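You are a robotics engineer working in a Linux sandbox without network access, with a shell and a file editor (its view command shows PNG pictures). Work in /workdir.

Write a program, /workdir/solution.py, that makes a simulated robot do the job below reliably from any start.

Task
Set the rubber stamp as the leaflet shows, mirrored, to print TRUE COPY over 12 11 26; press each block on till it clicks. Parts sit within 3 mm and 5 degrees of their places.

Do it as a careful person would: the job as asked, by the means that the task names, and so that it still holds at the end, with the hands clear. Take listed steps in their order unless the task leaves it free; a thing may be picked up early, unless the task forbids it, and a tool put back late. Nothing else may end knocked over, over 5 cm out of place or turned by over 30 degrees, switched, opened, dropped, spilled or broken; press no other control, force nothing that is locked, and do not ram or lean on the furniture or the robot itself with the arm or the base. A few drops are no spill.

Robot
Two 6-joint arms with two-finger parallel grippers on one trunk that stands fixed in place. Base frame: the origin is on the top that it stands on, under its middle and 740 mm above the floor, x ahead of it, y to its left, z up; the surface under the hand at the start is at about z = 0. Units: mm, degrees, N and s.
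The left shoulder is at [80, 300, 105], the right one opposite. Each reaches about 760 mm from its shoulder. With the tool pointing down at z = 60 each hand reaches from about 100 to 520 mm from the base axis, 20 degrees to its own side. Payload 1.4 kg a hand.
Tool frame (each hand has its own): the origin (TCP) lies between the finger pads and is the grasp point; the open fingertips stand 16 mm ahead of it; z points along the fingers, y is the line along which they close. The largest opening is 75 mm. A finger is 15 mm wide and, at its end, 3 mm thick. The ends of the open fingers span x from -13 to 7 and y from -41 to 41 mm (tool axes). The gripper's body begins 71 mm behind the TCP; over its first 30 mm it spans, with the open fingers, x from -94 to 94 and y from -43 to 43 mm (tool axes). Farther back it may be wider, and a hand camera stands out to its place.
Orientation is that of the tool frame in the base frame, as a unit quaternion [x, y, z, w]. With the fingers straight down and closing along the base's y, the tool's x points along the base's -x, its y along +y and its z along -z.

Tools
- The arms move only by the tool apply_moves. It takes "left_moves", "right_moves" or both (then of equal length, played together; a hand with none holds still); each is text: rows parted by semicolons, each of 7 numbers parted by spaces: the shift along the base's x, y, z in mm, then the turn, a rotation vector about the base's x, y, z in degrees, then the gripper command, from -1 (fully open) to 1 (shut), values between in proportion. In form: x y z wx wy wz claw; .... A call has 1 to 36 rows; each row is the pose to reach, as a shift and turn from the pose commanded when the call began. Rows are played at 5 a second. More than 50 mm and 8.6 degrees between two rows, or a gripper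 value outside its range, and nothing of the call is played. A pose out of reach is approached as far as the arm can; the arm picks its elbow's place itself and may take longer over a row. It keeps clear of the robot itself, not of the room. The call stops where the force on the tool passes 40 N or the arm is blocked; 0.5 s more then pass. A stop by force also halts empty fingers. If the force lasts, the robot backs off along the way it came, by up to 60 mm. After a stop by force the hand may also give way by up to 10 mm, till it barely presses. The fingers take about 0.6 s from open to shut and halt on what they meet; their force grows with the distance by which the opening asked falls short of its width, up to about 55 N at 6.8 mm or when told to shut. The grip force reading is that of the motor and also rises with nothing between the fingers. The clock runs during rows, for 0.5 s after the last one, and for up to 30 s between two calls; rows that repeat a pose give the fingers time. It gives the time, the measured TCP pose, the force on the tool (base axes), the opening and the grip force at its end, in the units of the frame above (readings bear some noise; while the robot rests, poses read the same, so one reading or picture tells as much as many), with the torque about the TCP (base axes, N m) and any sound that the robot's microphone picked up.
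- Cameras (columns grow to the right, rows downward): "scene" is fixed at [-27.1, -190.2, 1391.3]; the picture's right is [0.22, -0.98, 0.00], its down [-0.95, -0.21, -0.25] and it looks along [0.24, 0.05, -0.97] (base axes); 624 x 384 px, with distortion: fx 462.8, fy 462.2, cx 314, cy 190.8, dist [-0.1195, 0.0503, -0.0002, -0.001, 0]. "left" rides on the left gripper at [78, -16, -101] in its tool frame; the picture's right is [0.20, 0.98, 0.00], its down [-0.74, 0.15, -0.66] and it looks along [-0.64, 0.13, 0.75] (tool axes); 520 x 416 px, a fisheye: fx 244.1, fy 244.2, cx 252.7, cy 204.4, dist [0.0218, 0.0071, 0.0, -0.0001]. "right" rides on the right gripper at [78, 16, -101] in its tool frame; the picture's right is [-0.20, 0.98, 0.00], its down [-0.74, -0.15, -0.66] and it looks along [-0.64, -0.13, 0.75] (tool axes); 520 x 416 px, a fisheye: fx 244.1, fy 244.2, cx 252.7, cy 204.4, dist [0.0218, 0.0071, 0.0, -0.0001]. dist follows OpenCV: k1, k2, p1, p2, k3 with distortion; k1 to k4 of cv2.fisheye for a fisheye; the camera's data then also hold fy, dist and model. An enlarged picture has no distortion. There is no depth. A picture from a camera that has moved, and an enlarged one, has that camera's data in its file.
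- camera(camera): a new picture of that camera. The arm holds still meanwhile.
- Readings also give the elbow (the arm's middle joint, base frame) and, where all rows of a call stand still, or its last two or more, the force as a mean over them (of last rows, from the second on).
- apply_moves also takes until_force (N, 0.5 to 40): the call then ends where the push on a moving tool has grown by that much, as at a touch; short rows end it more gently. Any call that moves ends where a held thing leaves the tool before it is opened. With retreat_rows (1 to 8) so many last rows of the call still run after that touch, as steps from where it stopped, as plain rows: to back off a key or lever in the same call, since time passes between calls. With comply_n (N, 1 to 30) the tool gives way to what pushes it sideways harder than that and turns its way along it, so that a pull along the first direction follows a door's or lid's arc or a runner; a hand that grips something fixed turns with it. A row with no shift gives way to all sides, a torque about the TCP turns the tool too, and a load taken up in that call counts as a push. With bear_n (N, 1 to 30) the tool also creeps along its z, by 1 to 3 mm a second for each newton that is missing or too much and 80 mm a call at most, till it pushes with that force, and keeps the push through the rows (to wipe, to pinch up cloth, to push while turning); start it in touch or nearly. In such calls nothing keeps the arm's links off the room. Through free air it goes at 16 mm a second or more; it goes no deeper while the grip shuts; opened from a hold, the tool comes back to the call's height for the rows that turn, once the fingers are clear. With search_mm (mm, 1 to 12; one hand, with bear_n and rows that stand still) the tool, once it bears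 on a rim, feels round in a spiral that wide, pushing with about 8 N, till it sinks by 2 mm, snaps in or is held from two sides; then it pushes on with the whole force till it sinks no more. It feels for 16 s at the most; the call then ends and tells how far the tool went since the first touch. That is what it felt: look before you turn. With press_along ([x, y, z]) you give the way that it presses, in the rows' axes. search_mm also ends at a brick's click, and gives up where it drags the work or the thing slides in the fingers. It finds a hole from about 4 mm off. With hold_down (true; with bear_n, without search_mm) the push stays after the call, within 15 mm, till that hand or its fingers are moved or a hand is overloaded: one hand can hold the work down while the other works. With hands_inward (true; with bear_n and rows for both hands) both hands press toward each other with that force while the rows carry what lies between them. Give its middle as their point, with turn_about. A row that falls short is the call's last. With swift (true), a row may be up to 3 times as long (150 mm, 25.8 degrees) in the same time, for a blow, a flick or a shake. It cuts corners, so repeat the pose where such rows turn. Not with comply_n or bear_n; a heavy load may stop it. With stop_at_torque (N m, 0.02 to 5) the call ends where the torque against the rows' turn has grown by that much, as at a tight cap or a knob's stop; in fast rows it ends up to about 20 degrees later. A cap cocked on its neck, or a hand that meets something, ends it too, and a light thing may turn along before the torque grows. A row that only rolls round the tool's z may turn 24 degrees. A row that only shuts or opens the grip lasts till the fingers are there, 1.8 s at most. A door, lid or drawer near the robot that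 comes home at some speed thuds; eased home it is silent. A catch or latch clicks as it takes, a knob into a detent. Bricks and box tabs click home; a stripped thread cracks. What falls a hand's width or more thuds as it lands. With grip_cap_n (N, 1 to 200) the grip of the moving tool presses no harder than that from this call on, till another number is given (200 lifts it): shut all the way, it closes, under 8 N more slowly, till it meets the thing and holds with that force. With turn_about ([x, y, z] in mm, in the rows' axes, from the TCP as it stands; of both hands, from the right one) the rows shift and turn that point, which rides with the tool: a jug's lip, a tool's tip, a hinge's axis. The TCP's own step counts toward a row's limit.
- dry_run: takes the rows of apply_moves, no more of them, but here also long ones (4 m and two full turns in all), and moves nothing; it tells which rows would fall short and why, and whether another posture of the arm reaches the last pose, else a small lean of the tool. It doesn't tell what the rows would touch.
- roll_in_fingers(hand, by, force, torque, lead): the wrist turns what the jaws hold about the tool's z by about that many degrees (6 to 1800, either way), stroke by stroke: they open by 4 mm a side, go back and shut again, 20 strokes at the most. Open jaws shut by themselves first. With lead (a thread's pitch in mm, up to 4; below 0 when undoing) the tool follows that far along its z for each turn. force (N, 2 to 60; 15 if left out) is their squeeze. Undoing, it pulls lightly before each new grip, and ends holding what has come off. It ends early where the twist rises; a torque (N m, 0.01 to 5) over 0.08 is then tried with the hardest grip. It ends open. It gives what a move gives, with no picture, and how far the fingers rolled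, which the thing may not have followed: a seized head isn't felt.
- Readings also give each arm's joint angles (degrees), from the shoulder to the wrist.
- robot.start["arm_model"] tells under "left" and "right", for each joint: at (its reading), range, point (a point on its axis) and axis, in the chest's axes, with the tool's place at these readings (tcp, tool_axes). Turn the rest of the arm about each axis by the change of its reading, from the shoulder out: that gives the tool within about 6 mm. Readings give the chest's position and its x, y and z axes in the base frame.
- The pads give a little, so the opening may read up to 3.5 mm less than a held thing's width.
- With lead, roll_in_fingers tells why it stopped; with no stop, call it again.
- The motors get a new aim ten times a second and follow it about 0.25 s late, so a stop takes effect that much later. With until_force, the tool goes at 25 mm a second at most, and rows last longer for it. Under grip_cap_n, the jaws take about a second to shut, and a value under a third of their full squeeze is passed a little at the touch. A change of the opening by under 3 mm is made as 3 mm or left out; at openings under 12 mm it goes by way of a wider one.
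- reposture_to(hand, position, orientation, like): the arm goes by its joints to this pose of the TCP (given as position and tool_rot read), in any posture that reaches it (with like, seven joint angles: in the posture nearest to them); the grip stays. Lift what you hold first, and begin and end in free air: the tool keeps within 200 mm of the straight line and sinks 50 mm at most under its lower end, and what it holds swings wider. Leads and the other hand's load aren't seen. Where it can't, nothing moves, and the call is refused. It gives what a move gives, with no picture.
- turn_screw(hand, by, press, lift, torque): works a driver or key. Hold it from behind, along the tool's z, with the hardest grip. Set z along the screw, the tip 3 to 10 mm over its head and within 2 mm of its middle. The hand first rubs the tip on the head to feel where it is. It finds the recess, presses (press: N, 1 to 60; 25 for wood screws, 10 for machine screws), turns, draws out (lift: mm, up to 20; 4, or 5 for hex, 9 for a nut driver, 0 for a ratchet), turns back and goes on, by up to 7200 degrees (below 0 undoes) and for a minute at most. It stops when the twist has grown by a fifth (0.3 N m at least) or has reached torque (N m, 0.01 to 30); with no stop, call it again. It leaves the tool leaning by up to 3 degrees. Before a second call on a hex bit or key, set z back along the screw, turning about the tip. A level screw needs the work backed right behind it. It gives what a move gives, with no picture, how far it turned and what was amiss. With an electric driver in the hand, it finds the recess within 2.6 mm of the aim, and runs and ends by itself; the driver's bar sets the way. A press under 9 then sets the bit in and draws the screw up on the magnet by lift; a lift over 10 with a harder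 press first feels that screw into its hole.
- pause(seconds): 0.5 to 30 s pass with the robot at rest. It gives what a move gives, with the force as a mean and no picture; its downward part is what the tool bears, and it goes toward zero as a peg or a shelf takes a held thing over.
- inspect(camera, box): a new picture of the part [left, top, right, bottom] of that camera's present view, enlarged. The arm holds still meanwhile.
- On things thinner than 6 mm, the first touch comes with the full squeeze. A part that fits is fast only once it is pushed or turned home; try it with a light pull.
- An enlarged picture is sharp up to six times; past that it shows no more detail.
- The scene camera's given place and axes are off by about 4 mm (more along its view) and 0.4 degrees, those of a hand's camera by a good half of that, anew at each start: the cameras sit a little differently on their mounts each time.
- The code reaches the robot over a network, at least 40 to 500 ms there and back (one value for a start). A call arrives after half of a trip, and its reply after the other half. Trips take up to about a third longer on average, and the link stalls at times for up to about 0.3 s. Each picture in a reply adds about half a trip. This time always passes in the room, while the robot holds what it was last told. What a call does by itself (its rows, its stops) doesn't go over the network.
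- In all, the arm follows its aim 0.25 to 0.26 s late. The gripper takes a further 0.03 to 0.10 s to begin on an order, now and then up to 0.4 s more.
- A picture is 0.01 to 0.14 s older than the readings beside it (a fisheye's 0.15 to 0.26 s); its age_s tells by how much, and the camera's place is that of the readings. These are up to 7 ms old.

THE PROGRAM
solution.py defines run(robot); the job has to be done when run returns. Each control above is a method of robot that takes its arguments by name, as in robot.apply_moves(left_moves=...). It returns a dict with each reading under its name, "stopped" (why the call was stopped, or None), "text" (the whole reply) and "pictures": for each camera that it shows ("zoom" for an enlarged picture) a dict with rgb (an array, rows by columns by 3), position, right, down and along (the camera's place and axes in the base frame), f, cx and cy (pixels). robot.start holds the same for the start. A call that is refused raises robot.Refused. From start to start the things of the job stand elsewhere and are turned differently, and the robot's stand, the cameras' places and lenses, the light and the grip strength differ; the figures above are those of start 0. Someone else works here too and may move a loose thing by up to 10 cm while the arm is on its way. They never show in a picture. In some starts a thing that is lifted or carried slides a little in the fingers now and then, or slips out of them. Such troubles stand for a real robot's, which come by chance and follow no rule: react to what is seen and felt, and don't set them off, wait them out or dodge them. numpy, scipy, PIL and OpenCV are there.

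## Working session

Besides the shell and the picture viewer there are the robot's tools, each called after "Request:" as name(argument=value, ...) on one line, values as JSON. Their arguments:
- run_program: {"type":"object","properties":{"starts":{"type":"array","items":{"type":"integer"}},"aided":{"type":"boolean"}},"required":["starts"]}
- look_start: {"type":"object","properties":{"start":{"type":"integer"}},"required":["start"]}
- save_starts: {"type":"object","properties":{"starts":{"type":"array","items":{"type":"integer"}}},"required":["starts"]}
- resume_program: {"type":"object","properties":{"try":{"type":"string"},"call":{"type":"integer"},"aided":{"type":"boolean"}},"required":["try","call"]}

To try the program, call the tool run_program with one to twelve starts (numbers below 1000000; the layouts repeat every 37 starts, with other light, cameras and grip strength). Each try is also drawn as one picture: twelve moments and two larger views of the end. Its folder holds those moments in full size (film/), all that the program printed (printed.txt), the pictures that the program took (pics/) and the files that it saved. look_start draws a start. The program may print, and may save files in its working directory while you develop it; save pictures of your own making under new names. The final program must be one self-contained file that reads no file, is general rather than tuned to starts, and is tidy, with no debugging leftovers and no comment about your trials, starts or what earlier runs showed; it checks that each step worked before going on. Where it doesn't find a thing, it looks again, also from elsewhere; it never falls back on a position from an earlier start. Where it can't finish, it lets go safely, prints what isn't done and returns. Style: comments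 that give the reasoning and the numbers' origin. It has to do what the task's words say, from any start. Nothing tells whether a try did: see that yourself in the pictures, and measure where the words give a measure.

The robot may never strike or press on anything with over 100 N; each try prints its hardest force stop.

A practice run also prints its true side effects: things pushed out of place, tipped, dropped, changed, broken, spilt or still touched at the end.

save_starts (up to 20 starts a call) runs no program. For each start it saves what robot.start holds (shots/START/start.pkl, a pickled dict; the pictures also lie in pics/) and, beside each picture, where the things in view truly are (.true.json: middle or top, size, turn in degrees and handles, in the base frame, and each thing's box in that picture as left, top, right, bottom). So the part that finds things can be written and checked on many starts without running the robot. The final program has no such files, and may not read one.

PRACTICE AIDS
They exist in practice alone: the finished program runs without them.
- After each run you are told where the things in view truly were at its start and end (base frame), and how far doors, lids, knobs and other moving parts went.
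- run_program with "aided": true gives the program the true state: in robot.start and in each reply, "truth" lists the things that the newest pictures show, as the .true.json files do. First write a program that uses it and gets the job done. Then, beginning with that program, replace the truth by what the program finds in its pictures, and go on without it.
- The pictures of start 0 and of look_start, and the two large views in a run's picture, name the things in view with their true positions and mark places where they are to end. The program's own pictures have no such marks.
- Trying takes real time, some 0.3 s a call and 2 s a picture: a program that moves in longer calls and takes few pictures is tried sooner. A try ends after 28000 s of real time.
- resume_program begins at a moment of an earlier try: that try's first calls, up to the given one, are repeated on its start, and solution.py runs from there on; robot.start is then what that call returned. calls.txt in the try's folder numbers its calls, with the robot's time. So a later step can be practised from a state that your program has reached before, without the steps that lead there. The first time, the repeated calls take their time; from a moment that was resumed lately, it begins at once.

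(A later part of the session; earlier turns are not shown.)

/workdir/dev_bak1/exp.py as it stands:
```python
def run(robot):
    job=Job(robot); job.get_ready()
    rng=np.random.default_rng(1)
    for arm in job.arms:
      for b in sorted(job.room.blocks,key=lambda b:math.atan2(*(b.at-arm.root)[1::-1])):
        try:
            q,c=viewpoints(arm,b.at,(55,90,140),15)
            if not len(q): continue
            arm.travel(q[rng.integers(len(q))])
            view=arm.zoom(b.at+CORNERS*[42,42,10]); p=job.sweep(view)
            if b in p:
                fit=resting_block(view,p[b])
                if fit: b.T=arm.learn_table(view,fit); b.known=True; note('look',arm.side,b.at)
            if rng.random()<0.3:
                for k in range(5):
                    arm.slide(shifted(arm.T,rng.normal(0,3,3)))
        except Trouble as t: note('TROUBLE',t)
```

```bash
cd /workdir/dev; cat p5_arm.py
```

```text
# ------------------------------------------------------------------------------------------------
# Calibration
# ------------------------------------------------------------------------------------------------

class Trouble(Exception):
    """A step did not work out; the message says which."""


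class Calibration:
    """A Kalman filter for what separates the readings from the truth.

    For each arm: six joint offsets, the sag of joints 2 to 5 for 300 mm of lever, the shift and turn
    of the camera on its mount, and the shift and tilt of the arm's foot. Last come the mount's x, y
    and yaw, which tie the arms together.
    """
    # Usual values and spreads, from fitting this model to pictures of things in known places.
    USUAL = [0] * 6 + [0.4, 0.3, 0.9, 0.3] + [0] * 9 + [0, -0.85]
    SPREAD = [0.6, 0.7, 0.7, 2.5, 2.5, 2.5] + [0.5] * 4 + [2.2, 2.2, 3.5, 0.3, 0.3, 0.3] + [1, 1, 1.5, 0.4, 0.4]
    FIRST = {'right': 0, 'left': len(USUAL)}

    def __init__(self):
        self.x = np.array(2 * self.USUAL + [0, 0, 0.0])
        self.P = np.diag(np.square(2 * self.SPREAD + [40, 40, 10.0]))

    def guess_mount(self, T):
        self.x[-3:] = T[0, 3], T[1, 3], yaw_of(T)
        self.P[-3:] = self.P[:, -3:] = 0
        self.P[-3:, -3:] = np.diag(np.square([40, 40, 10.0]))

    def mount(self):
        return flat(*self.x[-3:], PLATE_Z)

    def camera_error(self, side):
        return nudge(self.x[self.FIRST[side]:][10:16])

    def joint_error(self, side, q):
        """True less read joint angles."""
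        x = self.x[self.FIRST[side]:]
        return x[:6] + np.r_[0, x[6:10], 0] * levers(q)

    def foot(self, side, home):
        """The error of the arm's foot. The readings are zeroed so that the hand's place is true at home."""
        x = self.x[self.FIRST[side]:]
        tilt = rot([x[19], x[20], 0])
        read, true = forward(side, [home, home + self.joint_error(side, home)])[:, :3, 3]
        return pose(tilt, read - tilt @ true + x[16:19])

    def learn(self, side, miss, covariance):
        """Changes the estimate so that miss() comes near zero. An unlikely measurement is left out."""
        first = self.FIRST[side]
        self.P[first:first + 6, first:first + 6] += np.eye(6) * 0.03 ** 2   # lets it follow the posture
        before = self.x.copy()
        for _ in range(3):
            r = miss()
            J = np.zeros((len(r), len(self.x)))
            for k in [*range(first, first + len(self.USUAL)), -3, -2, -1]:
                self.x[k] += 0.01
                J[:, k] = (miss() - r) / 0.01
                self.x[k] -= 0.01
            weight = np.linalg.inv(J @ self.P @ J.T + covariance)
            surprise = r + J @ (before - self.x)
            self.x = before - self.P @ J.T @ weight @ surprise
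        note('   learn', side, surprise, round(surprise @ weight @ surprise, 1)) #dev
        if surprise @ weight @ surprise > 25 + 2 * len(r):
            self.x = before
            return False
        self.P = self.P - self.P @ J.T @ weight @ J @ self.P
        self.P = (self.P + self.P.T) / 2
        return True


# ------------------------------------------------------------------------------------------------
# One arm with its camera. Joint angles are as the robot reads them; poses are true ones unless named read.
# ------------------------------------------------------------------------------------------------

WIDE_OPEN = 75.0
OPEN = 35.0         # leaves 8 mm on each side of a block, and keeps the fingers off the other row
REST = np.array([0, -30, 95, 80, 90, 0.0])      # drawn back over its own foot, the hand 270 mm up
GRIP_FORCE = 35.0
# Degrees by which friction holds a joint behind its command, and how that grows with 300 mm of lever.
DRAG = np.array([0.28, 0.33, 0.5, 0.42, 0.45, 0.42])
DRAG_BY_LOAD = np.array([0, 0.45, 0, 0, 0, 0])


def hand(tip, heading, lean):
    """Tool poses with the fingers' ends at tip and the camera on the side of heading.

    A positive lean lowers the camera, a negative one the far end of the fingers' rail.
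    """
    R = spin(2, heading) @ spin(1, lean) @ np.diag([1.0, -1.0, -1.0])
    return pose(R, tip - R @ TIP)


class Arm:
    def __init__(self, robot, side, calibration, room):
        self.robot, self.side, self.calibration, self.room = robot, side, calibration, room
        self.other = None
        self.opening = OPEN             # as ordered
        self.load = None                # the block in the fingers
        self.held = None                # its pose in the camera's frame
        self.lens = robot.start['pictures'][side]
        self.take(robot.start)
        self.home = self.q
        self.command = self.read
        self.drag = DRAG.copy()
        self.given_eye = inv(self.read) @ camera_pose(self.lens)

    def take(self, reply):
        side = self.side
        self.read = pose(Rotation.from_quat(reply[side + '_tool_rot']).as_matrix(), reply[side + '_position'])
        # The angles come rounded to 0.1 degrees; the pose gives them more finely.
        rounded, fine = np.delete(reply[side + '_joint angles'], 2), inverse(side, self.read)
        self.q = fine if np.abs(fine - rounded).max() < 0.5 else rounded
        self.width = reply[side + '_width']
        self.force = np.array(reply[side + '_wrist_force'])

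    @property
    def T(self):
        return self.forward(self.q)

    @property
    def eye(self):
        return self.given_eye @ self.calibration.camera_error(self.side)

    @property
    def grip(self):
        """The tool's pose in the frame of the held block."""
        return inv(self.eye @ self.held)

    @property
    def root(self):
        return ARM_ROOT * [1, SIDES[self.side], 1]

    def error(self, q):
        return self.calibration.joint_error(self.side, q)

    def forward(self, q):
        return self.calibration.foot(self.side, self.home) @ forward(self.side, q + self.error(q))

    def inverse(self, T):
        true = inverse(self.side, inv(self.calibration.foot(self.side, self.home)) @ T)
        return true - self.error(true - self.error(true))

    def joint_room(self, q):
        return np.minimum(joint_room(q), joint_room(q + self.error(q)))

    def balls(self, q, width=OPEN):
        """Centres and radii: first the limbs, then the hand."""
        T, joints = chain(self.side, q + self.error(q))
        shares = np.maximum(1 - np.abs(LIMBS[:, :1] - np.arange(5)), 0)
        own = hand_balls(self.side, width)
        centres = np.concatenate([shares @ joints, place(T, own[:, :3])], -2)
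        return place(self.calibration.foot(self.side, self.home), centres), np.r_[LIMBS[:, 1], own[:, 3]]

    def clearance(self, q, without=None, loaded=False):
        """The least distance of arm, hand and load from everything else, for rows of joint angles.

        The other arm counts as at rest, for that is where it goes before this one moves.
        """
        centres, radii = self.balls(q)
        if loaded:
            centres = np.concatenate([centres, place(self.forward(q), TIP + 2 * UP)[:, None]], 1)
            radii = np.r_[radii, 12.0]
        # The first two balls sit on the arm's own foot; from the tenth on they can fold against it.
        d = np.minimum(self.room.distance(centres[:, 2:], without, 75),
                       ball_distance(centres[:, 2:], *self.other.balls(REST)) - 12)
        own = (norm(centres[:, 9:, None] - centres[:, None, :4]) - radii[:4]).min(-1)
        return np.minimum((d - radii[2:]).min(1), (own - radii[9:]).min(1))

    # Moving

    @property
    def lead(self):
        """By how much each joint's command is ahead of its reading."""
        return np.nan_to_num(inverse(self.side, self.command) - self.q, nan=9.0)

    def play(self, commands, **options):
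        """One call through these commands, which are poses as the robot reads them."""
        claw = 1 - 2 * self.opening / WIDE_OPEN
        rows = [[*(T - self.command)[:3, 3], *rotvec(T[:3, :3] @ self.command[:3, :3].T), claw] for T in commands]
        text = '; '.join(' '.join(f'{value:.3f}' for value in row) for row in rows)
        reply = self.robot.apply_moves(**{self.side + '_moves': text}, **options)
        self.take(reply)
        self.command = commands[-1]
        note('   play', self.side, len(rows), options, 'lead', self.lead, 'F', self.force, 'w', self.width, reply['stopped'] or '') #dev
        # After a stop, or where it cannot follow, the robot goes on from where the hand is.
        if reply['stopped'] or np.abs(self.lead).max() > 4:
            self.command = self.read
        return reply

    def friction(self, q):
        return self.drag + DRAG_BY_LOAD * np.abs(levers(q))

    def go_through(self, rows, **options):
        """Plays rows of joint angles. Each joint's command runs ahead by what its friction will keep back."""
        lead, before, run, commands = self.lead, self.q, np.zeros(6), []
        for q in rows:
            move = q - before
            needed = np.sign(move) * self.friction(q)
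            # Too small a lead is made up at once. A larger one has shown itself needed, and only fades.
            short = (needed - lead) * move > 0
            lead = lead + (needed - lead) * np.where(short, ramp(np.abs(move), 0.02, 0.12), ramp(np.abs(move), 0, 5))
            run = np.where(run * move > 0, run, 0) + move
            commands.append(np.clip(q + lead, JOINT_MIN, JOINT_MAX))
            before = q
        # The last row is given twice, so that the arm is at rest before any picture is exposed.
        reply = self.play(forward(self.side, commands + commands[-1:]), **options)
        note('     miss', self.q - rows[-1], (self.T - self.forward(rows[-1]))[:3, 3]) #dev
        if not reply['stopped'] and np.abs(self.q - rows[-1]).max() < 1.5:
            self.drag += 0.15 * np.where(np.abs(run) > 4, self.lead * np.sign(run) - self.friction(self.q), 0)
        return reply

    def follow(self, path, steps):
        """Plays a finely spaced path of joint angles, with rows so many mm apart at each of its points."""
        poses = forward(self.side, path)
        shifts = norm(np.diff(poses[:, :3, 3], axis=0))
        turns = norm(rotvec(poses[1:, :3, :3] @ np.swapaxes(poses[:-1, :3, :3], 1, 2)))
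        # A row may have 50 mm and 8.6 degrees; what is left over here is room for the leads.
        effort = np.maximum.reduce([shifts / steps[1:], turns / 5.5, np.abs(np.diff(path, axis=0)).max(1) / 7])
        done = np.r_[0, np.cumsum(effort + 1e-9)]
        marks = np.linspace(0, done[-1], int(done[-1]) + 2)[1:]
        rows = np.stack([np.interp(marks, done, joint) for joint in path.T], 1)
        for part in np.array_split(rows, len(rows) // 30 + 1):
            stopped = self.go_through(part)['stopped']
            if stopped:
                raise Trouble(f'the {self.side} arm stopped: {stopped}')
            if apart(self.T, self.forward(part[-1]))[0] > 25:
                raise Trouble(f'the {self.side} arm fell short of its aim')

    def slide(self, *goals, step=12.0):
        """Straight lines through the given poses."""
        poses, start = [self.T], self.T
        for goal in goals:
            turn = rotvec(goal[:3, :3] @ start[:3, :3].T)
            shares = np.linspace(0, 1, int(norm(goal[:3, 3] - start[:3, 3]) / 4 + norm(turn)) + 2)[1:, None]
            poses += list(pose(rot(shares * turn) @ start[:3, :3], start[:3, 3] + shares * (goal - start)[:3, 3]))
            start = goal
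        path = self.inverse(np.array(poses))
        if self.joint_room(path[-1]) < -1 or np.isnan(path).any():
            raise Trouble(f'a pose is out of the {self.side} arm\'s reach')
        self.follow(path, np.full(len(path), step))

    def settle(self, goal, within, tries=3):
        """Friction leaves the joints short of their command; this orders what is missing again."""
        for _ in range(tries):
            distance, angle = apart(self.T @ pose(p=TIP), goal @ pose(p=TIP))
            if distance < within and angle < 1.5:
                break
            self.slide(goal)

    def escapes(self, q):
        """Ways out from among the things, as lists of joint angles: up, up and outward, or drawn back."""
        T = self.forward(q)
        outward = unit((T[:3, 3] - self.root) * [1, 1, 0])

        def moved(up, out=0):
            angles = self.inverse(shifted(T, up * UP + out * outward))
            # Where the wrist cannot keep the hand's lean, the shoulder swings the whole arm up.
            return angles if self.joint_room(angles) > 4 else q + [0, (out - up) / 6, -out / 4, 0, 0, 0]
        ways = [[moved(up)] for up in (0, 30, 70, 120, 180)]
        ways += [[moved(20), moved(up, out)] for up, out in ((50, 60), (110, 130), (100, -70))]
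        return ways + [[moved(up), np.r_[q[0], shoulder, REST[2:5], q[5]]] for up, shoulder in ((40, -30), (120, -10))]

    def route(self, start, goal, loaded):
        """A clear way between joint angles, as short as may be, and how long its rows may be; or None."""
        ways = [np.array([start, *a, *b[::-1], goal]) for a in self.escapes(start) for b in self.escapes(goal)]
        best, widest = None, -99
        for corners in sorted(ways, key=lambda way: norm(np.diff(way, axis=0) * [5, 5, 4, 2, 2, 1]).sum()):
            if self.joint_room(corners).min() < min(3, self.joint_room(corners[[0, -1]]).min() - 0.1):
                continue
            path = np.concatenate([np.linspace(a, b, int(np.abs(b - a).max() / 2) + 2)
                                   for a, b in zip(corners, corners[1:])])
            room = self.clearance(path, loaded=loaded)
            gone = np.r_[0, np.cumsum(norm(np.diff(forward(self.side, path)[:, :3, 3], axis=0)))]
            # 12 mm cover the lag of a moving arm; near its ends the way may be as tight as they are.
            need = np.minimum(12, np.minimum(room[0] + 0.1 * gone, room[-1] + 0.1 * (gone[-1] - gone)) - 2)
            spare = (room - need).min()
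            if spare > widest and room.min() > min(room[0], room[-1], 4) - 2:
                steps = np.clip(np.minimum(10 + room, 12 + 0.6 * np.minimum(gone, gone[-1] - gone)), 12, 34)
                best, widest = (path, steps), spare
            if widest >= 0:
                break
        return best

    def travel(self, goal):
        if np.abs(self.other.q - REST).max() > 12 and np.abs(goal - REST).max() > 12:
            self.other.travel(REST)
        way = self.route(self.q, goal, self.load is not None)
        if way is None:
            raise Trouble(f'there is no clear way for the {self.side} arm')
        self.follow(*way)

    def fingers(self, opening):
        self.opening = opening
        self.play([self.command] * 3, grip_cap_n=GRIP_FORCE)

    # Seeing

    def picture(self, box):
        reply = self.robot.inspect(camera=self.side, box=[int(round(edge)) for edge in box])
        picture = reply['pictures']['zoom']
        view = View(picture, np.eye(4))
        view.in_eye = inv(self.read @ self.given_eye) @ camera_pose(picture)
        view.camera = self.T @ self.eye @ view.in_eye
        self.cover(view, 1 + 2 * math.sqrt(np.diag(self.calibration.P)[Calibration.FIRST[self.side] + 10]))
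        return view

    def cover(self, view, grow):
        """Marks the robot in a view of this arm's camera."""
        centres, radii = self.other.balls(self.other.q)
        view.covered = (draw_hand(view, self.side, self.T, self.width, grow)
                        | draw_balls(view, centres[:len(LIMBS)], radii[:len(LIMBS)], 10)
                        | draw_hand(view, self.other.side, self.other.T, self.other.width, 15))

    def zoom(self, points):
        """An enlarged picture that takes in these points."""
        pixels = lens_pixels(self.lens, place(inv(self.T @ self.eye), points))
        size = np.array(self.lens['rgb'].shape[1::-1])
        half = np.clip(np.ptp(pixels, axis=0).max() / 2 + 4, 44, 160)       # 44: enlarged six times
        middle = np.clip((pixels.min(0) + pixels.max(0)) / 2, half, size - half)
        return self.picture([*(middle - half), *(middle + half)])

    def learn(self, view, fit, miss, rows):
        """Lets a fit correct the calibration and the view; gives the fit's corrected pose."""
        seen = view.in_eye @ inv(view.camera) @ fit.T
        # The model of the joints leaves about 0.8 mm and 0.3 degrees unexplained.
        covariance = fit.covariance + np.diag(np.square([0.8, 0.8, 0.8, 0.3, 0.3, 0.3]))
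        agreed = self.calibration.learn(self.side, lambda: miss(self.T @ self.eye @ seen), covariance[np.ix_(rows, rows)])
        view.camera = self.T @ self.eye @ view.in_eye
        self.room.mount = self.calibration.mount()
        return self.T @ self.eye @ seen, agreed

    def learn_mount(self, view, fit):
        return self.learn(view, fit, lambda T: twist(inv(self.calibration.mount()) @ T), range(6))

    def learn_table(self, view, fit):
        """A block that lies on the table tells the camera's height and lean."""
        up = np.abs(fit.T[2, :3]).argmax()
        i, j = (up + 1) % 3, (up + 2) % 3
        sense = np.sign(fit.T[2, up])

        def miss(T):
            return sense * np.array([T[2, 3] - BLOCK[up], math.degrees(T[2, j]), -math.degrees(T[2, i])])
        return self.learn(view, fit, miss, [up, 3 + i, 3 + j])[0]

    def learn_fingertips(self):
        """The open fingers' ends tell where the camera sits on the hand. Gives how many were found."""
        tips = np.array([(3.9, sense * (self.width / 2 + 1.2), 16.4) for sense in (1, -1)])
        view = self.zoom(place(self.T, (tips[:, None] + 12 * CORNERS).reshape(-1, 3)))
        found = 0
        for tip in tips:
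            pixel = find_fingertip(view, place(self.T, tip), place(self.T, tip * [1, 1.04, 0]))
            if pixel is not None:
                def miss():
                    view.camera = self.eye @ view.in_eye
                    return (view.pixels(tip) - pixel) / view.scale(tip)
                found += self.calibration.learn(self.side, miss, np.eye(2) * 0.4 ** 2)
                view.camera = self.T @ self.eye @ view.in_eye
        return found
```

```bash
cd /workdir/dev; cat p6_plan.py
```

```text
# ------------------------------------------------------------------------------------------------
# Choosing grips, places to put a block down, and places to look from
# ------------------------------------------------------------------------------------------------

HOVER = 32.0        # height over a grip from which it is looked at; a held block clears the others there
HEADINGS = np.arange(0.0, 360, 15)
# Near the table the camera allows a lean of 49 degrees and the fingers' rail one of -36.
TIP_LEANS = (43, 38, 33, -32, -28, -23)
# A block stands up by itself from any tilt below atan(7.5 / 9) = 40 degrees.
LET_GO_TILTS = (16, 22, 28)


class Grip:
    """A way to hold a block: the arm, the tool's pose in the block's frame, and the block's width."""

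    def __init__(self, arm, T, heading=0.0, lean=0.0):
        self.arm, self.T, self.heading, self.lean = arm, T, heading, lean
        self.room = 0.0
        self.width = 2 * np.abs(T[:3, 1]) @ (BLOCK + RELIEF / 2 * UP)

    def joint_room(self, blocks, lift=HOVER):
        tools = blocks @ self.T
        return np.minimum(*(self.arm.joint_room(self.arm.inverse(shifted(tools, h * UP))) for h in (0, lift)))

    def clearance(self, blocks, without, heights=(0, HOVER / 2, HOVER)):
        tools = np.reshape(blocks @ self.T, (-1, 4, 4))
        q = np.concatenate([self.arm.inverse(shifted(tools, h * UP)) for h in heights])
        return self.arm.clearance(np.nan_to_num(q), without).reshape(len(heights), -1).min(0)


def table_grips(arms, T, leans, skews=(0,), heights=(4,)):
    """Grips on a resting block across either pair of its upright faces.

    skews: degrees by which they are out of square; closing, the fingers then turn the block.
    heights: of the fingers' lowest corner over what the block rests on.
    """
    up = np.abs(T[2, :3]).argmax()
    across = T[:3, (up + 1) % 3]
    grips = []
    for skew, height, lean, arm, quarter in itertools.product(skews, heights, leans, arms, range(4)):
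        heading = math.degrees(math.atan2(across[1], across[0])) + 90 * quarter + skew
        sine = math.sin(math.radians(lean))
        tip = T[:3, 3] + spin(2, heading) @ [-3 * sine, 0, height + 6 * abs(sine) - BLOCK[up]]
        grips.append(Grip(arm, inv(T) @ hand(tip, heading, lean), heading, lean))
    return grips


def tipping_grips(arms, T, leans=TIP_LEANS):
    """The face that the hand leans toward ends on top: the glyph's, unless the block stands on that."""
    return [g for g in table_grips(arms, T, leans) if T[2, 2] < -0.7 or g.T[2, 2] < -0.2]


def has_neighbour(index):
    """Whether the block that is set just before this one stands next to it (on its +x side)."""
    return norm(STUDS[index] - STUDS[index - 1]) < 20


def setting_grips(arms, mount, index):
    """Grips on an upright block, across the row, with which an arm can set it in this place."""
    depth = 7.0                                 # of the fingers' ends below the body's top
    grips = []
    for lean, arm, heading in itertools.product((0, 10, -10, 20, -20, 30, -30, 38, 45), arms, (0, 180)):
        # The wedge's edges open by 10 degrees (camera side) and 37; 1.5 mm must stay to the neighbour.
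        toward, edge = np.radians((lean, 10) if heading == 0 else (-lean, 37))
        reach = 6 * math.cos(toward) + (depth + 6 * math.sin(toward)) * math.tan(edge + toward)
        aside = max(reach - 7, 0) if has_neighbour(index) else 0
        grip = Grip(arm, hand(np.array([-aside, 0, BLOCK[2] - depth]), heading, lean), heading, lean)
        goal = mount @ seat(index)
        if aside < 5 and grip.joint_room(goal, 40) > 4 and grip.clearance(goal, None, (25, 40))[0] > 0:
            grips.append(grip)
    return grips


def usable(grips, block, margin=0):
    """Those of the grips that can be taken on the block where it is; each notes its clearance."""
    grips = [grip for grip in grips if grip.joint_room(block.T) > 4]
    for grip in grips:
        grip.room = grip.clearance(block.T, block)[0]
    return [grip for grip in grips if grip.room > margin]


def on_table(R):
    """The pose, over the origin, of a block that is turned so and just touches the table."""
    return pose(R, (0, 0, np.abs(R[2]) @ BLOCK + RELIEF * max(-R[2, 2], 0)))


def carry_choices(arms, block):
    """Ways to carry a block, the better groups first.

    Each is a grip, the change of its lean on the way, the block's whole turn till it rests, and a cost.
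    """
    def distinct(grips, cost):
        chosen = []
        for grip in sorted(grips, key=cost):
            if not any(g.arm is grip.arm and abs((g.heading - grip.heading + 180) % 360 - 180) < 40 for g in chosen):
                chosen.append(grip)
        return [(grip, cost(grip) + 0.03 * max(3 - grip.room, 0)) for grip in chosen]

    if not block.upright:
        grips = distinct(usable(tipping_grips(arms, block.T), block),
                         lambda g: (max(TIP_LEANS) - g.lean if g.lean > 0 else g.lean - min(TIP_LEANS)) / 200)
        yield [(grip, np.sign(grip.lean) * (tilt - 90), np.sign(grip.lean) * -90, cost + (tilt / 45) ** 4)
               for grip, cost in grips for tilt in LET_GO_TILTS]
    # It stands already, or cannot be stood up from here: carry it level to where more can be done.
    grips = usable(table_grips(arms, block.T, (0, 12, -12, 24, -24, 36, 44)), block)
    yield [(grip, 0, 0, cost) for grip, cost in distinct(grips, lambda g: abs(g.lean) / 300 + 0.1 * abs(g.T[2, 1]))]
    # Hemmed in: take it askew or higher up, and spend some of the margins.
    grips = usable(table_grips(arms, block.T, (0, 12, -12, 24, -24, 36, -32), (0, 15, -15, 30, -30, 42), (4, 8)), block, -3)
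    yield [(grip, 0, 0, cost) for grip, cost in distinct(grips, lambda g: (g.width - 4 * min(g.room, 3)) / 30)]


def plan_carry(arms, block, spots, final_grips):
    """A grip, a pose to let the block go in, and the pose it will then rest in; None if there is none.

    The carry brings the block nearer to one of the final grips. Costs count in carries still needed.
    """
    room = arms[0].room
    points = np.c_[spots, np.zeros(len(spots))]
    others = np.array([b.at[:2] for b in room.blocks if b is not block] + [(1e4, 0)])
    gaps = np.minimum(norm(spots[:, None] - others).min(1), 10 + box_distance(points, *room.stand_boxes()[0]))
    pockets = ball_distance(points, np.array([arms[0].root, arms[1].root, MAST[0, :3]]) * [1, 1, 0], 0)
    spot_costs = norm(spots - block.at[:2]) / 2500 + 0.01 * np.maximum(60 - gaps, 0) + np.maximum(200 - pockets, 0) / 200
    spot, yaw = grid(np.nonzero((gaps > 34) & (room.distance(points + 50 * UP, block) > 20))[0], HEADINGS).T
    spot = spot.astype(int)
    for choices in carry_choices(arms, block):
        plans = []
        for choice in choices:
            plans += rate_puts(block, choice, flat(*spots[spot].T, yaw), spot_costs[spot], final_grips,
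                               min((plan[0] for plan in plans), default=9))
        for cost, grip, put, rest in sorted(plans, key=lambda plan: plan[0])[:8]:
            over_block, over_put = (grip.arm.inverse(shifted(T @ grip.T, HOVER * UP)) for T in (block.T, put))
            if grip.arm.route(REST, over_block, False) and grip.arm.route(over_block, over_put, True):
                note('   put', round(cost, 2), grip.arm.side, 'lean', grip.lean, 'room', round(grip.room, 1), 'to', put[:3, 3], 'up', put[2, :3]) #dev
                return grip, put, rest
    return None


def rate_puts(block, choice, places, place_costs, final_grips, to_beat):
    """The best few places for one way of carrying, as cost, grip, pose to let go in and pose at rest."""
    grip, turn, whole, cost = choice
    if not -33 <= grip.lean + turn <= 44 or cost > to_beat:
        return []
    axis = spin(2, grip.heading)[:, 1]
    puts, rests = (on_table(rot(axis * angle) @ block.T[:3, :3]) for angle in (turn, whole))
    upright = rests[2, 2] > 0.9
    sequels = final_grips if upright else tipping_grips([grip.arm, grip.arm.other], rests, (38, -28))
    joints = grip.joint_room(places @ puts)
    keep = joints > 6
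    if not keep.any():
        return []
    puts, rests = places[keep] @ puts, places[keep] @ rests
    # The block lands some degrees off, so the next grip needs room in its joints too.
    ahead = np.array([np.minimum(g.joint_room(rests), 20) - upright * abs(g.lean) / 8 for g in sequels])
    nearest = np.min([norm(rests[:, :2, 3] - g.arm.root[:2]) for g in sequels], 0)
    follows = ahead.max(0) > 6
    costs = (cost + place_costs[keep] + 0.01 * np.maximum(15 - joints[keep], 0) + (not upright)
             + np.where(follows, 0.02 * (20 - ahead.max(0)), 1 + nearest / 500))
    # Clearances take longest to work out, so they are tried on the cheapest places first.
    plans, order = [], np.argsort(costs)[:800]
    for part in np.array_split(order, len(order) // 40 + 1):
        if costs[part[0]] > min([to_beat] + [plan[0] for plan in plans]):
            break
        clear = grip.clearance(puts[part], block, (0, HOVER))
        total = costs[part] + 0.03 * np.maximum(6 - clear, 0) + 9 * (clear < 2)
        for k, sequel in enumerate(sequels):
            these = (ahead[:, part].argmax(0) == k) & follows[part]
            if these.any():
                total[these] += sequel.clearance(rests[part[these]], block, (0, HOVER)) < 2
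        plans += [(total[k], grip, puts[part[k]], rests[part[k]]) for k in np.argsort(total)[:2] if total[k] < 9]
    return plans


def viewpoints(arm, point, distances, margin):
    """Joint angles from which the camera has a free and steep view of a point, with their costs."""
    heading, lean, distance = grid(HEADINGS, (0, -12, 12, -24, 24), distances).T
    tools = hand(point, heading, lean)
    tools = shifted(tools, -distance[:, None] * tools[:, :3, 2])
    q = arm.inverse(tools)
    eyes = place(tools, arm.eye[:3, 3])
    steep = unit(eyes - point)[:, 2]
    keep = np.nonzero((arm.joint_room(q) > 5) & (steep > 0.7))[0]
    if not len(keep):
        return q[keep], steep[keep]
    sight = point + unit(eyes[keep] - point)[:, None] * np.linspace(24, 150, 10)[:, None]
    open_view = np.min([box_distance(sight, *box) for box in arm.room.stand_boxes()], (0, 2))
    clear = arm.clearance(q[keep]) > margin
    costs = distance[keep] / 100 + np.abs(steep[keep] - 0.92) * 4 + 0.2 * np.maximum(14 - open_view, 0)
    return q[keep][clear], costs[clear]
```

```bash
cd /workdir/dev; cat p7_job.py; cat exp.py; cat wrap.py
```

```text
# ------------------------------------------------------------------------------------------------
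# The job
# ------------------------------------------------------------------------------------------------

CELLS = grid(np.arange(-125, 726, 25), np.arange(-675, 676, 25), [0])   # the table within reach
CELLS = CELLS[np.abs(norm(np.abs(CELLS[:, :2] - [ARM_ROOT[0], 0]) + [0, ARM_ROOT[1]]) - 350) < 290]
WIDE = (100, 0, 410, 310)       # the part of a hand camera's picture that the gripper leaves free


class Job:
    def __init__(self, robot):
        self.robot = robot
        self.room, self.calibration = Room(), Calibration()
        self.arms = [Arm(robot, side, self.calibration, self.room) for side in SIDES]
        self.arms[0].other, self.arms[1].other = self.arms[::-1]
        self.unseen = np.ones(len(CELLS))           # falls each time a cell has been in view
        self.bare = np.zeros(len(CELLS), bool)      # the cell has shown the table's colour
        self.interest = np.ones(len(CELLS))
        self.current = None                         # the block that is being worked on

    # Getting to know the room

    def scene(self):
        rows, columns = self.robot.start['pictures']['scene']['rgb'].shape[:2]
        picture = self.robot.inspect(camera='scene', box=[0, 0, columns, rows])['pictures']['zoom']
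        view = View(picture, camera_pose(picture))
        view.covered = draw_balls(view, MAST[:-3, :3], MAST[:-3, 3], 3)
        for arm in self.arms:
            centres, radii = arm.balls(arm.q, arm.width)
            view.covered |= draw_balls(view, centres[:len(LIMBS)], radii[:len(LIMBS)], 8)
            view.covered |= draw_hand(view, arm.side, arm.T, arm.width, 12)
        return view

    def find_stand(self):
        """Finds mount and leaflet roughly. The arms hide much, so it looks before and after they draw back."""
        views = [self.scene()]
        for arm in self.arms:
            arm.learn_fingertips()
            arm.travel(REST)
        views.append(self.scene())
        for group in (views, *([arm] for arm in self.arms)):
            if group is not views:
                group = [group[0].picture((52, 0, 468, 416))]
            mount, score = find_mount(group)
            note('mount', mount[:3, 3], yaw_of(mount), score) #dev
            # The leaflet stands some 300 mm behind one of the mount's long sides and faces it.
            sides = [mount, mount @ pose(spin(2, 180))]
            found = [find_leaflet(group, (*place(T, [0, 310, 0])[:2], yaw_of(T)), (132, 132, 32)) for T in sides]
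            k = int(found[1][1] > found[0][1])
            note('leaflet', found[k][0][:3, 3], yaw_of(found[k][0]), found[k][1]) #dev
            if score > 0.1 and found[k][1] > 0.35:
                self.room.mount, self.room.leaflet = sides[k], found[k][0]
                self.calibration.guess_mount(sides[k])
                return
        raise Trouble('the mount and its leaflet were not found')

    def calibrate(self, arm):
        """Looks at the studs from postures that differ as much as may be in the wrist."""
        used, good = [], 0
        while good < 4 and len(used) < 8:
            q, costs = viewpoints(arm, self.room.mount[:3, 3], (90, 140, 200, 270), 35 if good < 2 else 20)
            if not len(q):
                break
            spread = norm((q[:, None] - np.array(used or [REST])) * [1, 1, 1, 1.5, 1.5, 0.5]).min(1)
            used.append(q[np.argmin(costs - (np.minimum(spread, 70) / 25 if used else 0))])
            arm.travel(used[-1])
            doubt = 8 if good > 1 else 20 if good else 44
            view = arm.zoom(place(self.room.mount, CORNERS * [*PLATE + doubt, 0]))
            mount = search_studs(view, self.room.mount)
            if mount is None:
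                continue
            for _ in range(2):
                fit = fit_mount(view, mount, self.room.filled, (20, 20, 20, 6, 6, 6))
                mount = fit.T
            note('calib', arm.side, used[-1], round(fit.support, 2), round(fit.error, 2)) #dev
            if fit.support > 0.7:
                if (inv(self.room.mount) @ mount)[0, 0] < 0:
                    self.calibration.guess_mount(flat(*mount[:2, 3], yaw_of(mount)))
                good += arm.learn_mount(view, fit)[1]
        note('calibrated', arm.side, self.calibration.x[Calibration.FIRST[arm.side]:][:16], self.calibration.x[-3:]) #dev
        return good

    def obstacles(self):
        leaflet = [(self.room.leaflet @ SHEET @ pose(p=(0, 148, 0)), np.array([215, 152, 5.0])),
                   (self.room.leaflet, np.array([215, 100, 8.0]))]
        return self.room.stand_boxes() + leaflet + [(pose(p=arm.root), np.array([45, 45, 105.0])) for arm in self.arms]

    def sweep(self, view):
        """Brings the list of loose blocks up to date with a view; gives the patch of each that it shows."""
        room = self.room
        known = view.outline(place(room.leaflet, LEAFLET), 4 * view.scale(room.leaflet[:3, 3]))
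        known |= view.outline(place(room.mount, grid([-79, 79], [-37, 37], [0, 20])))
        known |= draw_balls(view, MAST[:8, :3], MAST[:8, 3], 0)
        seen = view.shows(CELLS, 10) & (norm(CELLS - view.eye) < 620) & ~hidden(view.eye, CELLS + UP, self.obstacles())
        self.unseen[seen] *= 0.15
        self.bare[seen] |= view.sample(view.table, view.pixels(CELLS[seen])) > 0.5
        patches = {}
        for point, pixels in find_blobs(view, block_mask(view) & ~known):
            ring = cv2.dilate(pixels.astype(np.uint8), np.ones((9, 9))).astype(bool) & ~pixels & ~view.covered
            border = pixels[[0, -1]].any() or pixels[:, [0, -1]].any()
            if border or view.table[ring].mean() < 0.25 or norm(CELLS - point).min() > 40 or norm(point - view.eye) > 650:
                continue
            loose = [b for b in room.blocks if b not in patches and norm(b.at - point) < 20]
            block = min(loose, key=lambda b: norm(b.at - point), default=None)
            if block is None:
                block = Block(point)
                room.blocks.append(block)
                note('   new block', point) #dev
            elif not block.known:
                block.T[:3, 3] = point
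            patches[block] = pixels
        for block in [b for b in room.blocks if b not in patches]:
            probes = block.at + 5 * CORNERS
            if view.shows(probes, 4).all() and view.sample(view.table, view.pixels(probes)).mean() > 0.8:
                note('   block gone', block.at, block.glyph) #dev
                self.forget(block)
        return patches

    def forget(self, block):
        """A block is not where it was. It will not be far, so the search starts anew from there."""
        if block in self.room.blocks:
            self.room.blocks.remove(block)
        self.unseen[:] = np.maximum(self.unseen, np.exp(-(norm(CELLS - block.at) / 250) ** 2))
        self.interest = 0.02 + np.exp(-(norm(CELLS - block.at) / 150) ** 2)

    def missing(self):
        return len(PLACES) - len(self.room.filled) - len(self.room.blocks)

    def survey(self):
        """One more wide look, from where it shows most of the table that has not been seen."""
        best = (0, None, None)
        weights = self.unseen * self.interest
        for arm in self.arms:
            q = np.array([(swing, *posture, 90, roll) for swing in range(-100, 141, 20) for roll in (-90, 0, 90)
                          for posture in ((-32, 68, 80), (-8, 75, 82), (18, 92, 82), (40, 118, 60))], float)
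            q = q[arm.clearance(q) > 25]
            for angles, camera in zip(q, arm.forward(q) @ arm.eye):
                pixels = lens_pixels(arm.lens, place(inv(camera), CELLS))
                shown = np.nonzero((np.abs(pixels - [255, 110]) < [140, 100]).all(1) & (norm(CELLS - camera[:3, 3]) < 560))[0]
                gain = weights[shown][~hidden(camera[:3, 3], CELLS[shown] + UP, self.obstacles())].sum()
                gain /= 1 + np.abs(angles - arm.q).max() / 400
                if gain > best[0]:
                    best = gain, arm, angles, shown
        gain, arm, angles, shown = best
        note('survey', arm.side, angles, round(gain, 1), 'missing', self.missing()) #dev
        self.unseen[shown] *= 0.7
        arm.travel(angles)
        view = arm.picture(WIDE)
        self.sweep(view)
        return view

    def get_ready(self):
        self.find_stand()
        for arm in sorted(self.arms, key=lambda arm: norm(arm.root - self.room.mount[:3, 3])):
            self.calibrate(arm)
        self.interest = 0.05 + np.exp(-(norm(CELLS - self.room.mount[:3, 3]) / 330) ** 2)
        self.place_leaflet()
        for _ in range(12):
            if self.missing() > 0:
                self.survey()

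    def place_leaflet(self):
        """The scene camera's error leaves the leaflet 30 mm in doubt; a calibrated hand camera does better."""
        leaflet = self.room.leaflet
        for arm in sorted(self.arms, key=lambda arm: -np.abs(arm.q - REST).max()):
            q = np.array([(swing, shoulder, 85, 60, 90, 0) for swing in range(-40, 81, 10) for shoulder in (-30, -10)], float)
            q = q[arm.clearance(q) > 40]
            offs = [np.abs(lens_pixels(arm.lens, place(inv(camera) @ leaflet, LEAFLET)) - [255, 130]).max()
                    for camera in arm.forward(q) @ arm.eye]
            if len(q):
                arm.travel(q[np.argmin(offs)])
                view = arm.picture(WIDE)
                found, score = find_leaflet([view], (*leaflet[:2, 3], yaw_of(leaflet)), (48, 48, 8))
                note('leaflet', found[:3, 3], yaw_of(found), score) #dev
                if score > 0.35:
                    self.room.leaflet = found
                    self.sweep(view)
                    return

    # Handling one block

    def look_at(self, block):
        """Measures how a block lies, and reads its glyph if that is up."""
        options = []
        for arm in self.arms:
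            q, costs = viewpoints(arm, block.at, (55, 90, 140, 200), 10)
            reach = norm(block.at[:2] - arm.root[:2])
            costs = costs + np.abs(q - arm.q).max(1, initial=0) / 120 + abs(reach - 300) / 200
            # After a failure another side is tried.
            costs += block.failures * np.random.default_rng(block.failures).random(len(q))
            options += [(cost, arm, angles) for cost, angles in zip(costs, q)]
        if not options:
            raise Trouble('a block cannot be looked at')
        _, arm, angles = min(options, key=lambda option: option[0])
        arm.travel(angles)
        view = arm.zoom(block.at + CORNERS * [42, 42, 10])
        patches = self.sweep(view)
        if block not in patches:
            if block in self.room.blocks:
                raise Trouble('a block is not plain to see')
            return
        fit = resting_block(view, patches[block])
        if fit is None:
            raise Trouble('how a block lies is not plain')
        block.T, block.known = arm.learn_table(view, fit), True
        note('look', arm.side, block.at, 'up', block.T[2, :3], round(fit.support, 2), round(fit.error, 2)) #dev
        if block.upright:
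            reading = read_glyph(view, block.T)
            if reading is None:
                block.known = False
                raise Trouble('a glyph cannot be read')
            block.glyph, block.T = reading

    def find_again(self, view, T, sigma, boxes=()):
        """Fits a block that should be within some millimetres of T; None if it is not."""
        fits = []
        for shift in sorted(grid([0, -3.5, 3.5], [0, -3.5, 3.5], [0]), key=norm):
            start = shifted(T, view.camera[:3, :3] @ shift)
            fits.append(fit_block(view, fit_block(view, start, sigma, (2.5, 1.6, 1.0), boxes).T, sigma, (0.8, 0.5, 0.4), boxes))
            if fits[-1].support > 0.85:
                break
        fit = max(fits, key=lambda fit: fit.support - fit.error)
        note('   again', len(fits), round(fit.support, 2), round(fit.error, 2), twist(inv(T) @ fit.T), np.sqrt(np.diag(fit.covariance))) #dev
        return fit if fit.support > 0.6 else None

    def pick(self, block, grip):
        arm = grip.arm
        arm.travel(arm.inverse(shifted(block.T @ grip.T, HOVER * UP)))
        view = arm.zoom(block.at + 22 * CORNERS)
        others = [box for b in self.room.blocks if b is not block for box in block_boxes(b.T)]
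        fit = self.find_again(view, block.T, (3, 3, 3, 3, 3, 3), others)
        if fit is None or face_doubt(view, fit.T, view.red & view.outline(place(fit.T, CORNERS * 11.5))) > 0.9:
            block.known = False
            raise Trouble('a block is no longer as it was seen')
        block.T = arm.learn_table(view, fit)
        goal = block.T @ grip.T
        arm.slide(shifted(goal, HOVER * 0.6 * UP), goal, step=10)
        arm.settle(goal, 1.3)
        arm.fingers(0.0)
        arm.load, arm.held = block, inv(arm.T @ arm.eye) @ block.T
        self.room.blocks.remove(block)
        note('   gripped', twist(inv(goal) @ arm.T)) #dev
        if not -4.5 < arm.width - grip.width < 1.5:
            raise Trouble('the fingers did not close on the block as they should')
        arm.slide(shifted(arm.T, HOVER * UP))

    def measure_load(self, arm, view):
        """The block may have settled or slid in the fingers, so it is measured where it is held."""
        expected = arm.T @ arm.eye @ arm.held
        fit = self.find_again(view, expected, (2, 2, 2, 4, 4, 4), self.room.type_boxes())
        if fit is None:
            raise Trouble('the block is not seen in the fingers')
        arm.held = inv(arm.T @ arm.eye) @ fit.T
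        return fit.T

    def let_go(self, arm, rest):
        block, arm.load = arm.load, None
        block.T, block.known = rest, False
        self.room.blocks.append(block)
        arm.fingers(OPEN)
        arm.slide(shifted(arm.T, HOVER * UP))

    def carry(self, block, grip, put, rest):
        """Takes a block and lets it go in the pose put, with an edge or a face on the table."""
        arm = grip.arm
        self.pick(block, grip)
        arm.travel(arm.inverse(shifted(put @ arm.grip, HOVER * UP)))
        self.measure_load(arm, arm.zoom(place(arm.T, TIP + 22 * CORNERS)))
        goal = put @ arm.grip
        arm.slide(shifted(goal, 4 * UP))
        arm.slide(shifted(goal, -1.0 * UP), step=4)
        self.let_go(arm, rest)

    def see_mount(self, arm, index, extra=()):
        """A picture of the mount round one place, and the mount's pose as this picture has it."""
        room = self.room
        around = place(room.mount, np.clip(STUDS[index] * [1, 0, 0] + CORNERS * [45, 30, 0], -70, 70) + 8 * UP)
        view = arm.zoom(np.concatenate([around, place(arm.T, TIP + 13 * CORNERS)]))
        fits = []
        for shift in sorted(grid([0, -3, 3], [0, -3, 3], [0]), key=norm):
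            fit = fit_mount(view, shifted(room.mount, view.camera[:3, :3] @ shift), room.filled, (3, 3, 3, 1, 1, 1), extra)
            fits.append(fit_mount(view, fit.T, room.filled, (3, 3, 3, 1, 1, 1), extra, (0.8, 0.5, 0.4)))
            if fits[-1].support > 0.8:
                break
        fit = max(fits, key=lambda fit: fit.support)
        note('   mount', len(fits), round(fit.support, 2), round(fit.error, 2), twist(inv(room.mount) @ fit.T), np.sqrt(np.diag(fit.covariance))) #dev
        if fit.support < 0.55:
            raise Trouble('the mount is not plain to see')
        return view, arm.learn_mount(view, fit)[0]

    def set_block(self, block, grip, index):
        arm, room = grip.arm, self.room
        self.pick(block, grip)
        aside = -1.0 * has_neighbour(index)
        arm.travel(arm.inverse(room.mount @ shifted(seat(index), [3 * aside, 0, 36]) @ arm.grip))
        for step in range(7):
            view, mount = self.see_mount(arm, index, block_boxes(arm.T @ arm.eye @ arm.held))
            held = self.measure_load(arm, view)
            off = twist(inv(mount @ seat(index)) @ held)
            note('   off', step, off) #dev
            if step and np.abs(off[:2]).max() < 0.6 and np.abs(off[3:]).max() < 1.5:
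                break
            goal = mount @ shifted(seat(index), [0, 0, 9]) @ arm.grip
            if step == 0:
                arm.slide(shifted(goal, mount[:3, :3] @ [3 * aside, 0, 16]), shifted(goal, mount[:3, :3] @ [2.5 * aside, 0, 0]), step=6)
            else:
                arm.slide(goal)
        before = arm.T
        reply = arm.play([arm.command] * 3, bear_n=30, search_mm=3, press_along=[0, 0, -1])
        note('   pressed', (inv(mount) @ arm.T)[:3, 3] - (inv(mount) @ before)[:3, 3], reply['text'].split('elbow')[-1].split('chest position')[0]) #dev
        view, mount = self.see_mount(arm, index, block_boxes(arm.T @ arm.eye @ arm.held)) #dev
        note('   off end', twist(inv(mount @ seat(index)) @ self.measure_load(arm, view))) #dev
        arm.load = None
        arm.fingers(OPEN)
        arm.slide(shifted(arm.T, HOVER * UP))
        view, mount = self.see_mount(arm, index, block_boxes(room.mount @ seat(index)))
        fit = self.find_again(view, mount @ seat(index), (0.3, 0.3, 3, 1, 1, 1), [room.type_boxes()[k] for k in room.filled])
        note('SET', index, fit and twist(inv(mount @ seat(index)) @ fit.T)) #dev
        room.filled.add(index)

    def advance(self):
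        """One step toward filling the next place."""
        room = self.room
        index = min(set(range(len(PLACES))) - room.filled)
        blocks = [b for b in room.blocks if b.glyph == PLACES[index][0]] or [b for b in room.blocks if b.glyph is None]
        if not blocks:
            self.survey()
            return
        self.current = block = min(blocks, key=lambda b: (b.failures, b is not self.current, b.at[1]))
        if not block.known:
            self.look_at(block)
            return
        final = setting_grips(self.arms, room.mount, index)
        grips = usable(final, block) if block.glyph else []
        if grips:
            self.set_block(block, grips[0], index)
            return
        plan = plan_carry(self.arms, block, self.spots(block), final)
        if plan is None:
            raise Trouble('there is no way to take a block')
        self.carry(block, *plan)

    def spots(self, block):
        """Places on the table with bare table all round them."""
        bare = CELLS[self.bare, :2]
        ringed = (norm(bare[:, None] - bare) < 40).sum(1) >= 8
        return np.concatenate([bare[ringed & (bare[:, 0] > 90)], [block.at[:2]]])
def run(robot):
    job=Job(robot); job.get_ready(); bad=0
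    while len(job.room.filled)<4 and bad<3 and len(_LOG)<450:
        try: job.advance()
        except Trouble as t:
            note('TROUBLE',t); bad+=1; job.current.failures+=1
            if any(a.load for a in job.arms): break


# ---- development only
import pickle, time, traceback
np.set_printoptions(precision=2, suppress=True, linewidth=220)
_LOG = []
_NOTES = []
def note(*a):
    _NOTES.append(' '.join(str(x) for x in ('[%d]' % len(_LOG), *a)))
    if _ECHO: print(_NOTES[-1])
_ECHO = False
class Recorder:
    def __init__(s, robot):
        s.robot = robot; s.start = robot.start; s.Refused = robot.Refused
    def __getattr__(s, name):
        def call(**kw):
            r = getattr(s.robot, name)(**kw)
            light = dict(r)
            if r.get('pictures'):
                light['pictures'] = {k: dict(p, rgb=cv2.imencode('.png', np.ascontiguousarray(p['rgb']))[1].tobytes()) for k, p in r['pictures'].items()}
            _LOG.append((name, kw, light))
            if r.get('heard'): note('   HEARD', r['heard'])
            return r
        return call
_run = run
def run(robot):
    global _ECHO
    _ECHO = type(robot).__name__ == 'Replay'
    t = time.time()
    try: _run(Recorder(robot))
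    except Exception: note(traceback.format_exc()); print(traceback.format_exc()[-600:])
    finally:
        if type(robot).__name__ != 'Replay': pickle.dump((robot.start, _LOG), open('log.pkl', 'wb')); open('notes.txt', 'w').write('\n'.join(_NOTES) + '\n')
        print('calls', len(_LOG), 'real s', round(time.time() - t), 'cpu', round(time.process_time()))
```

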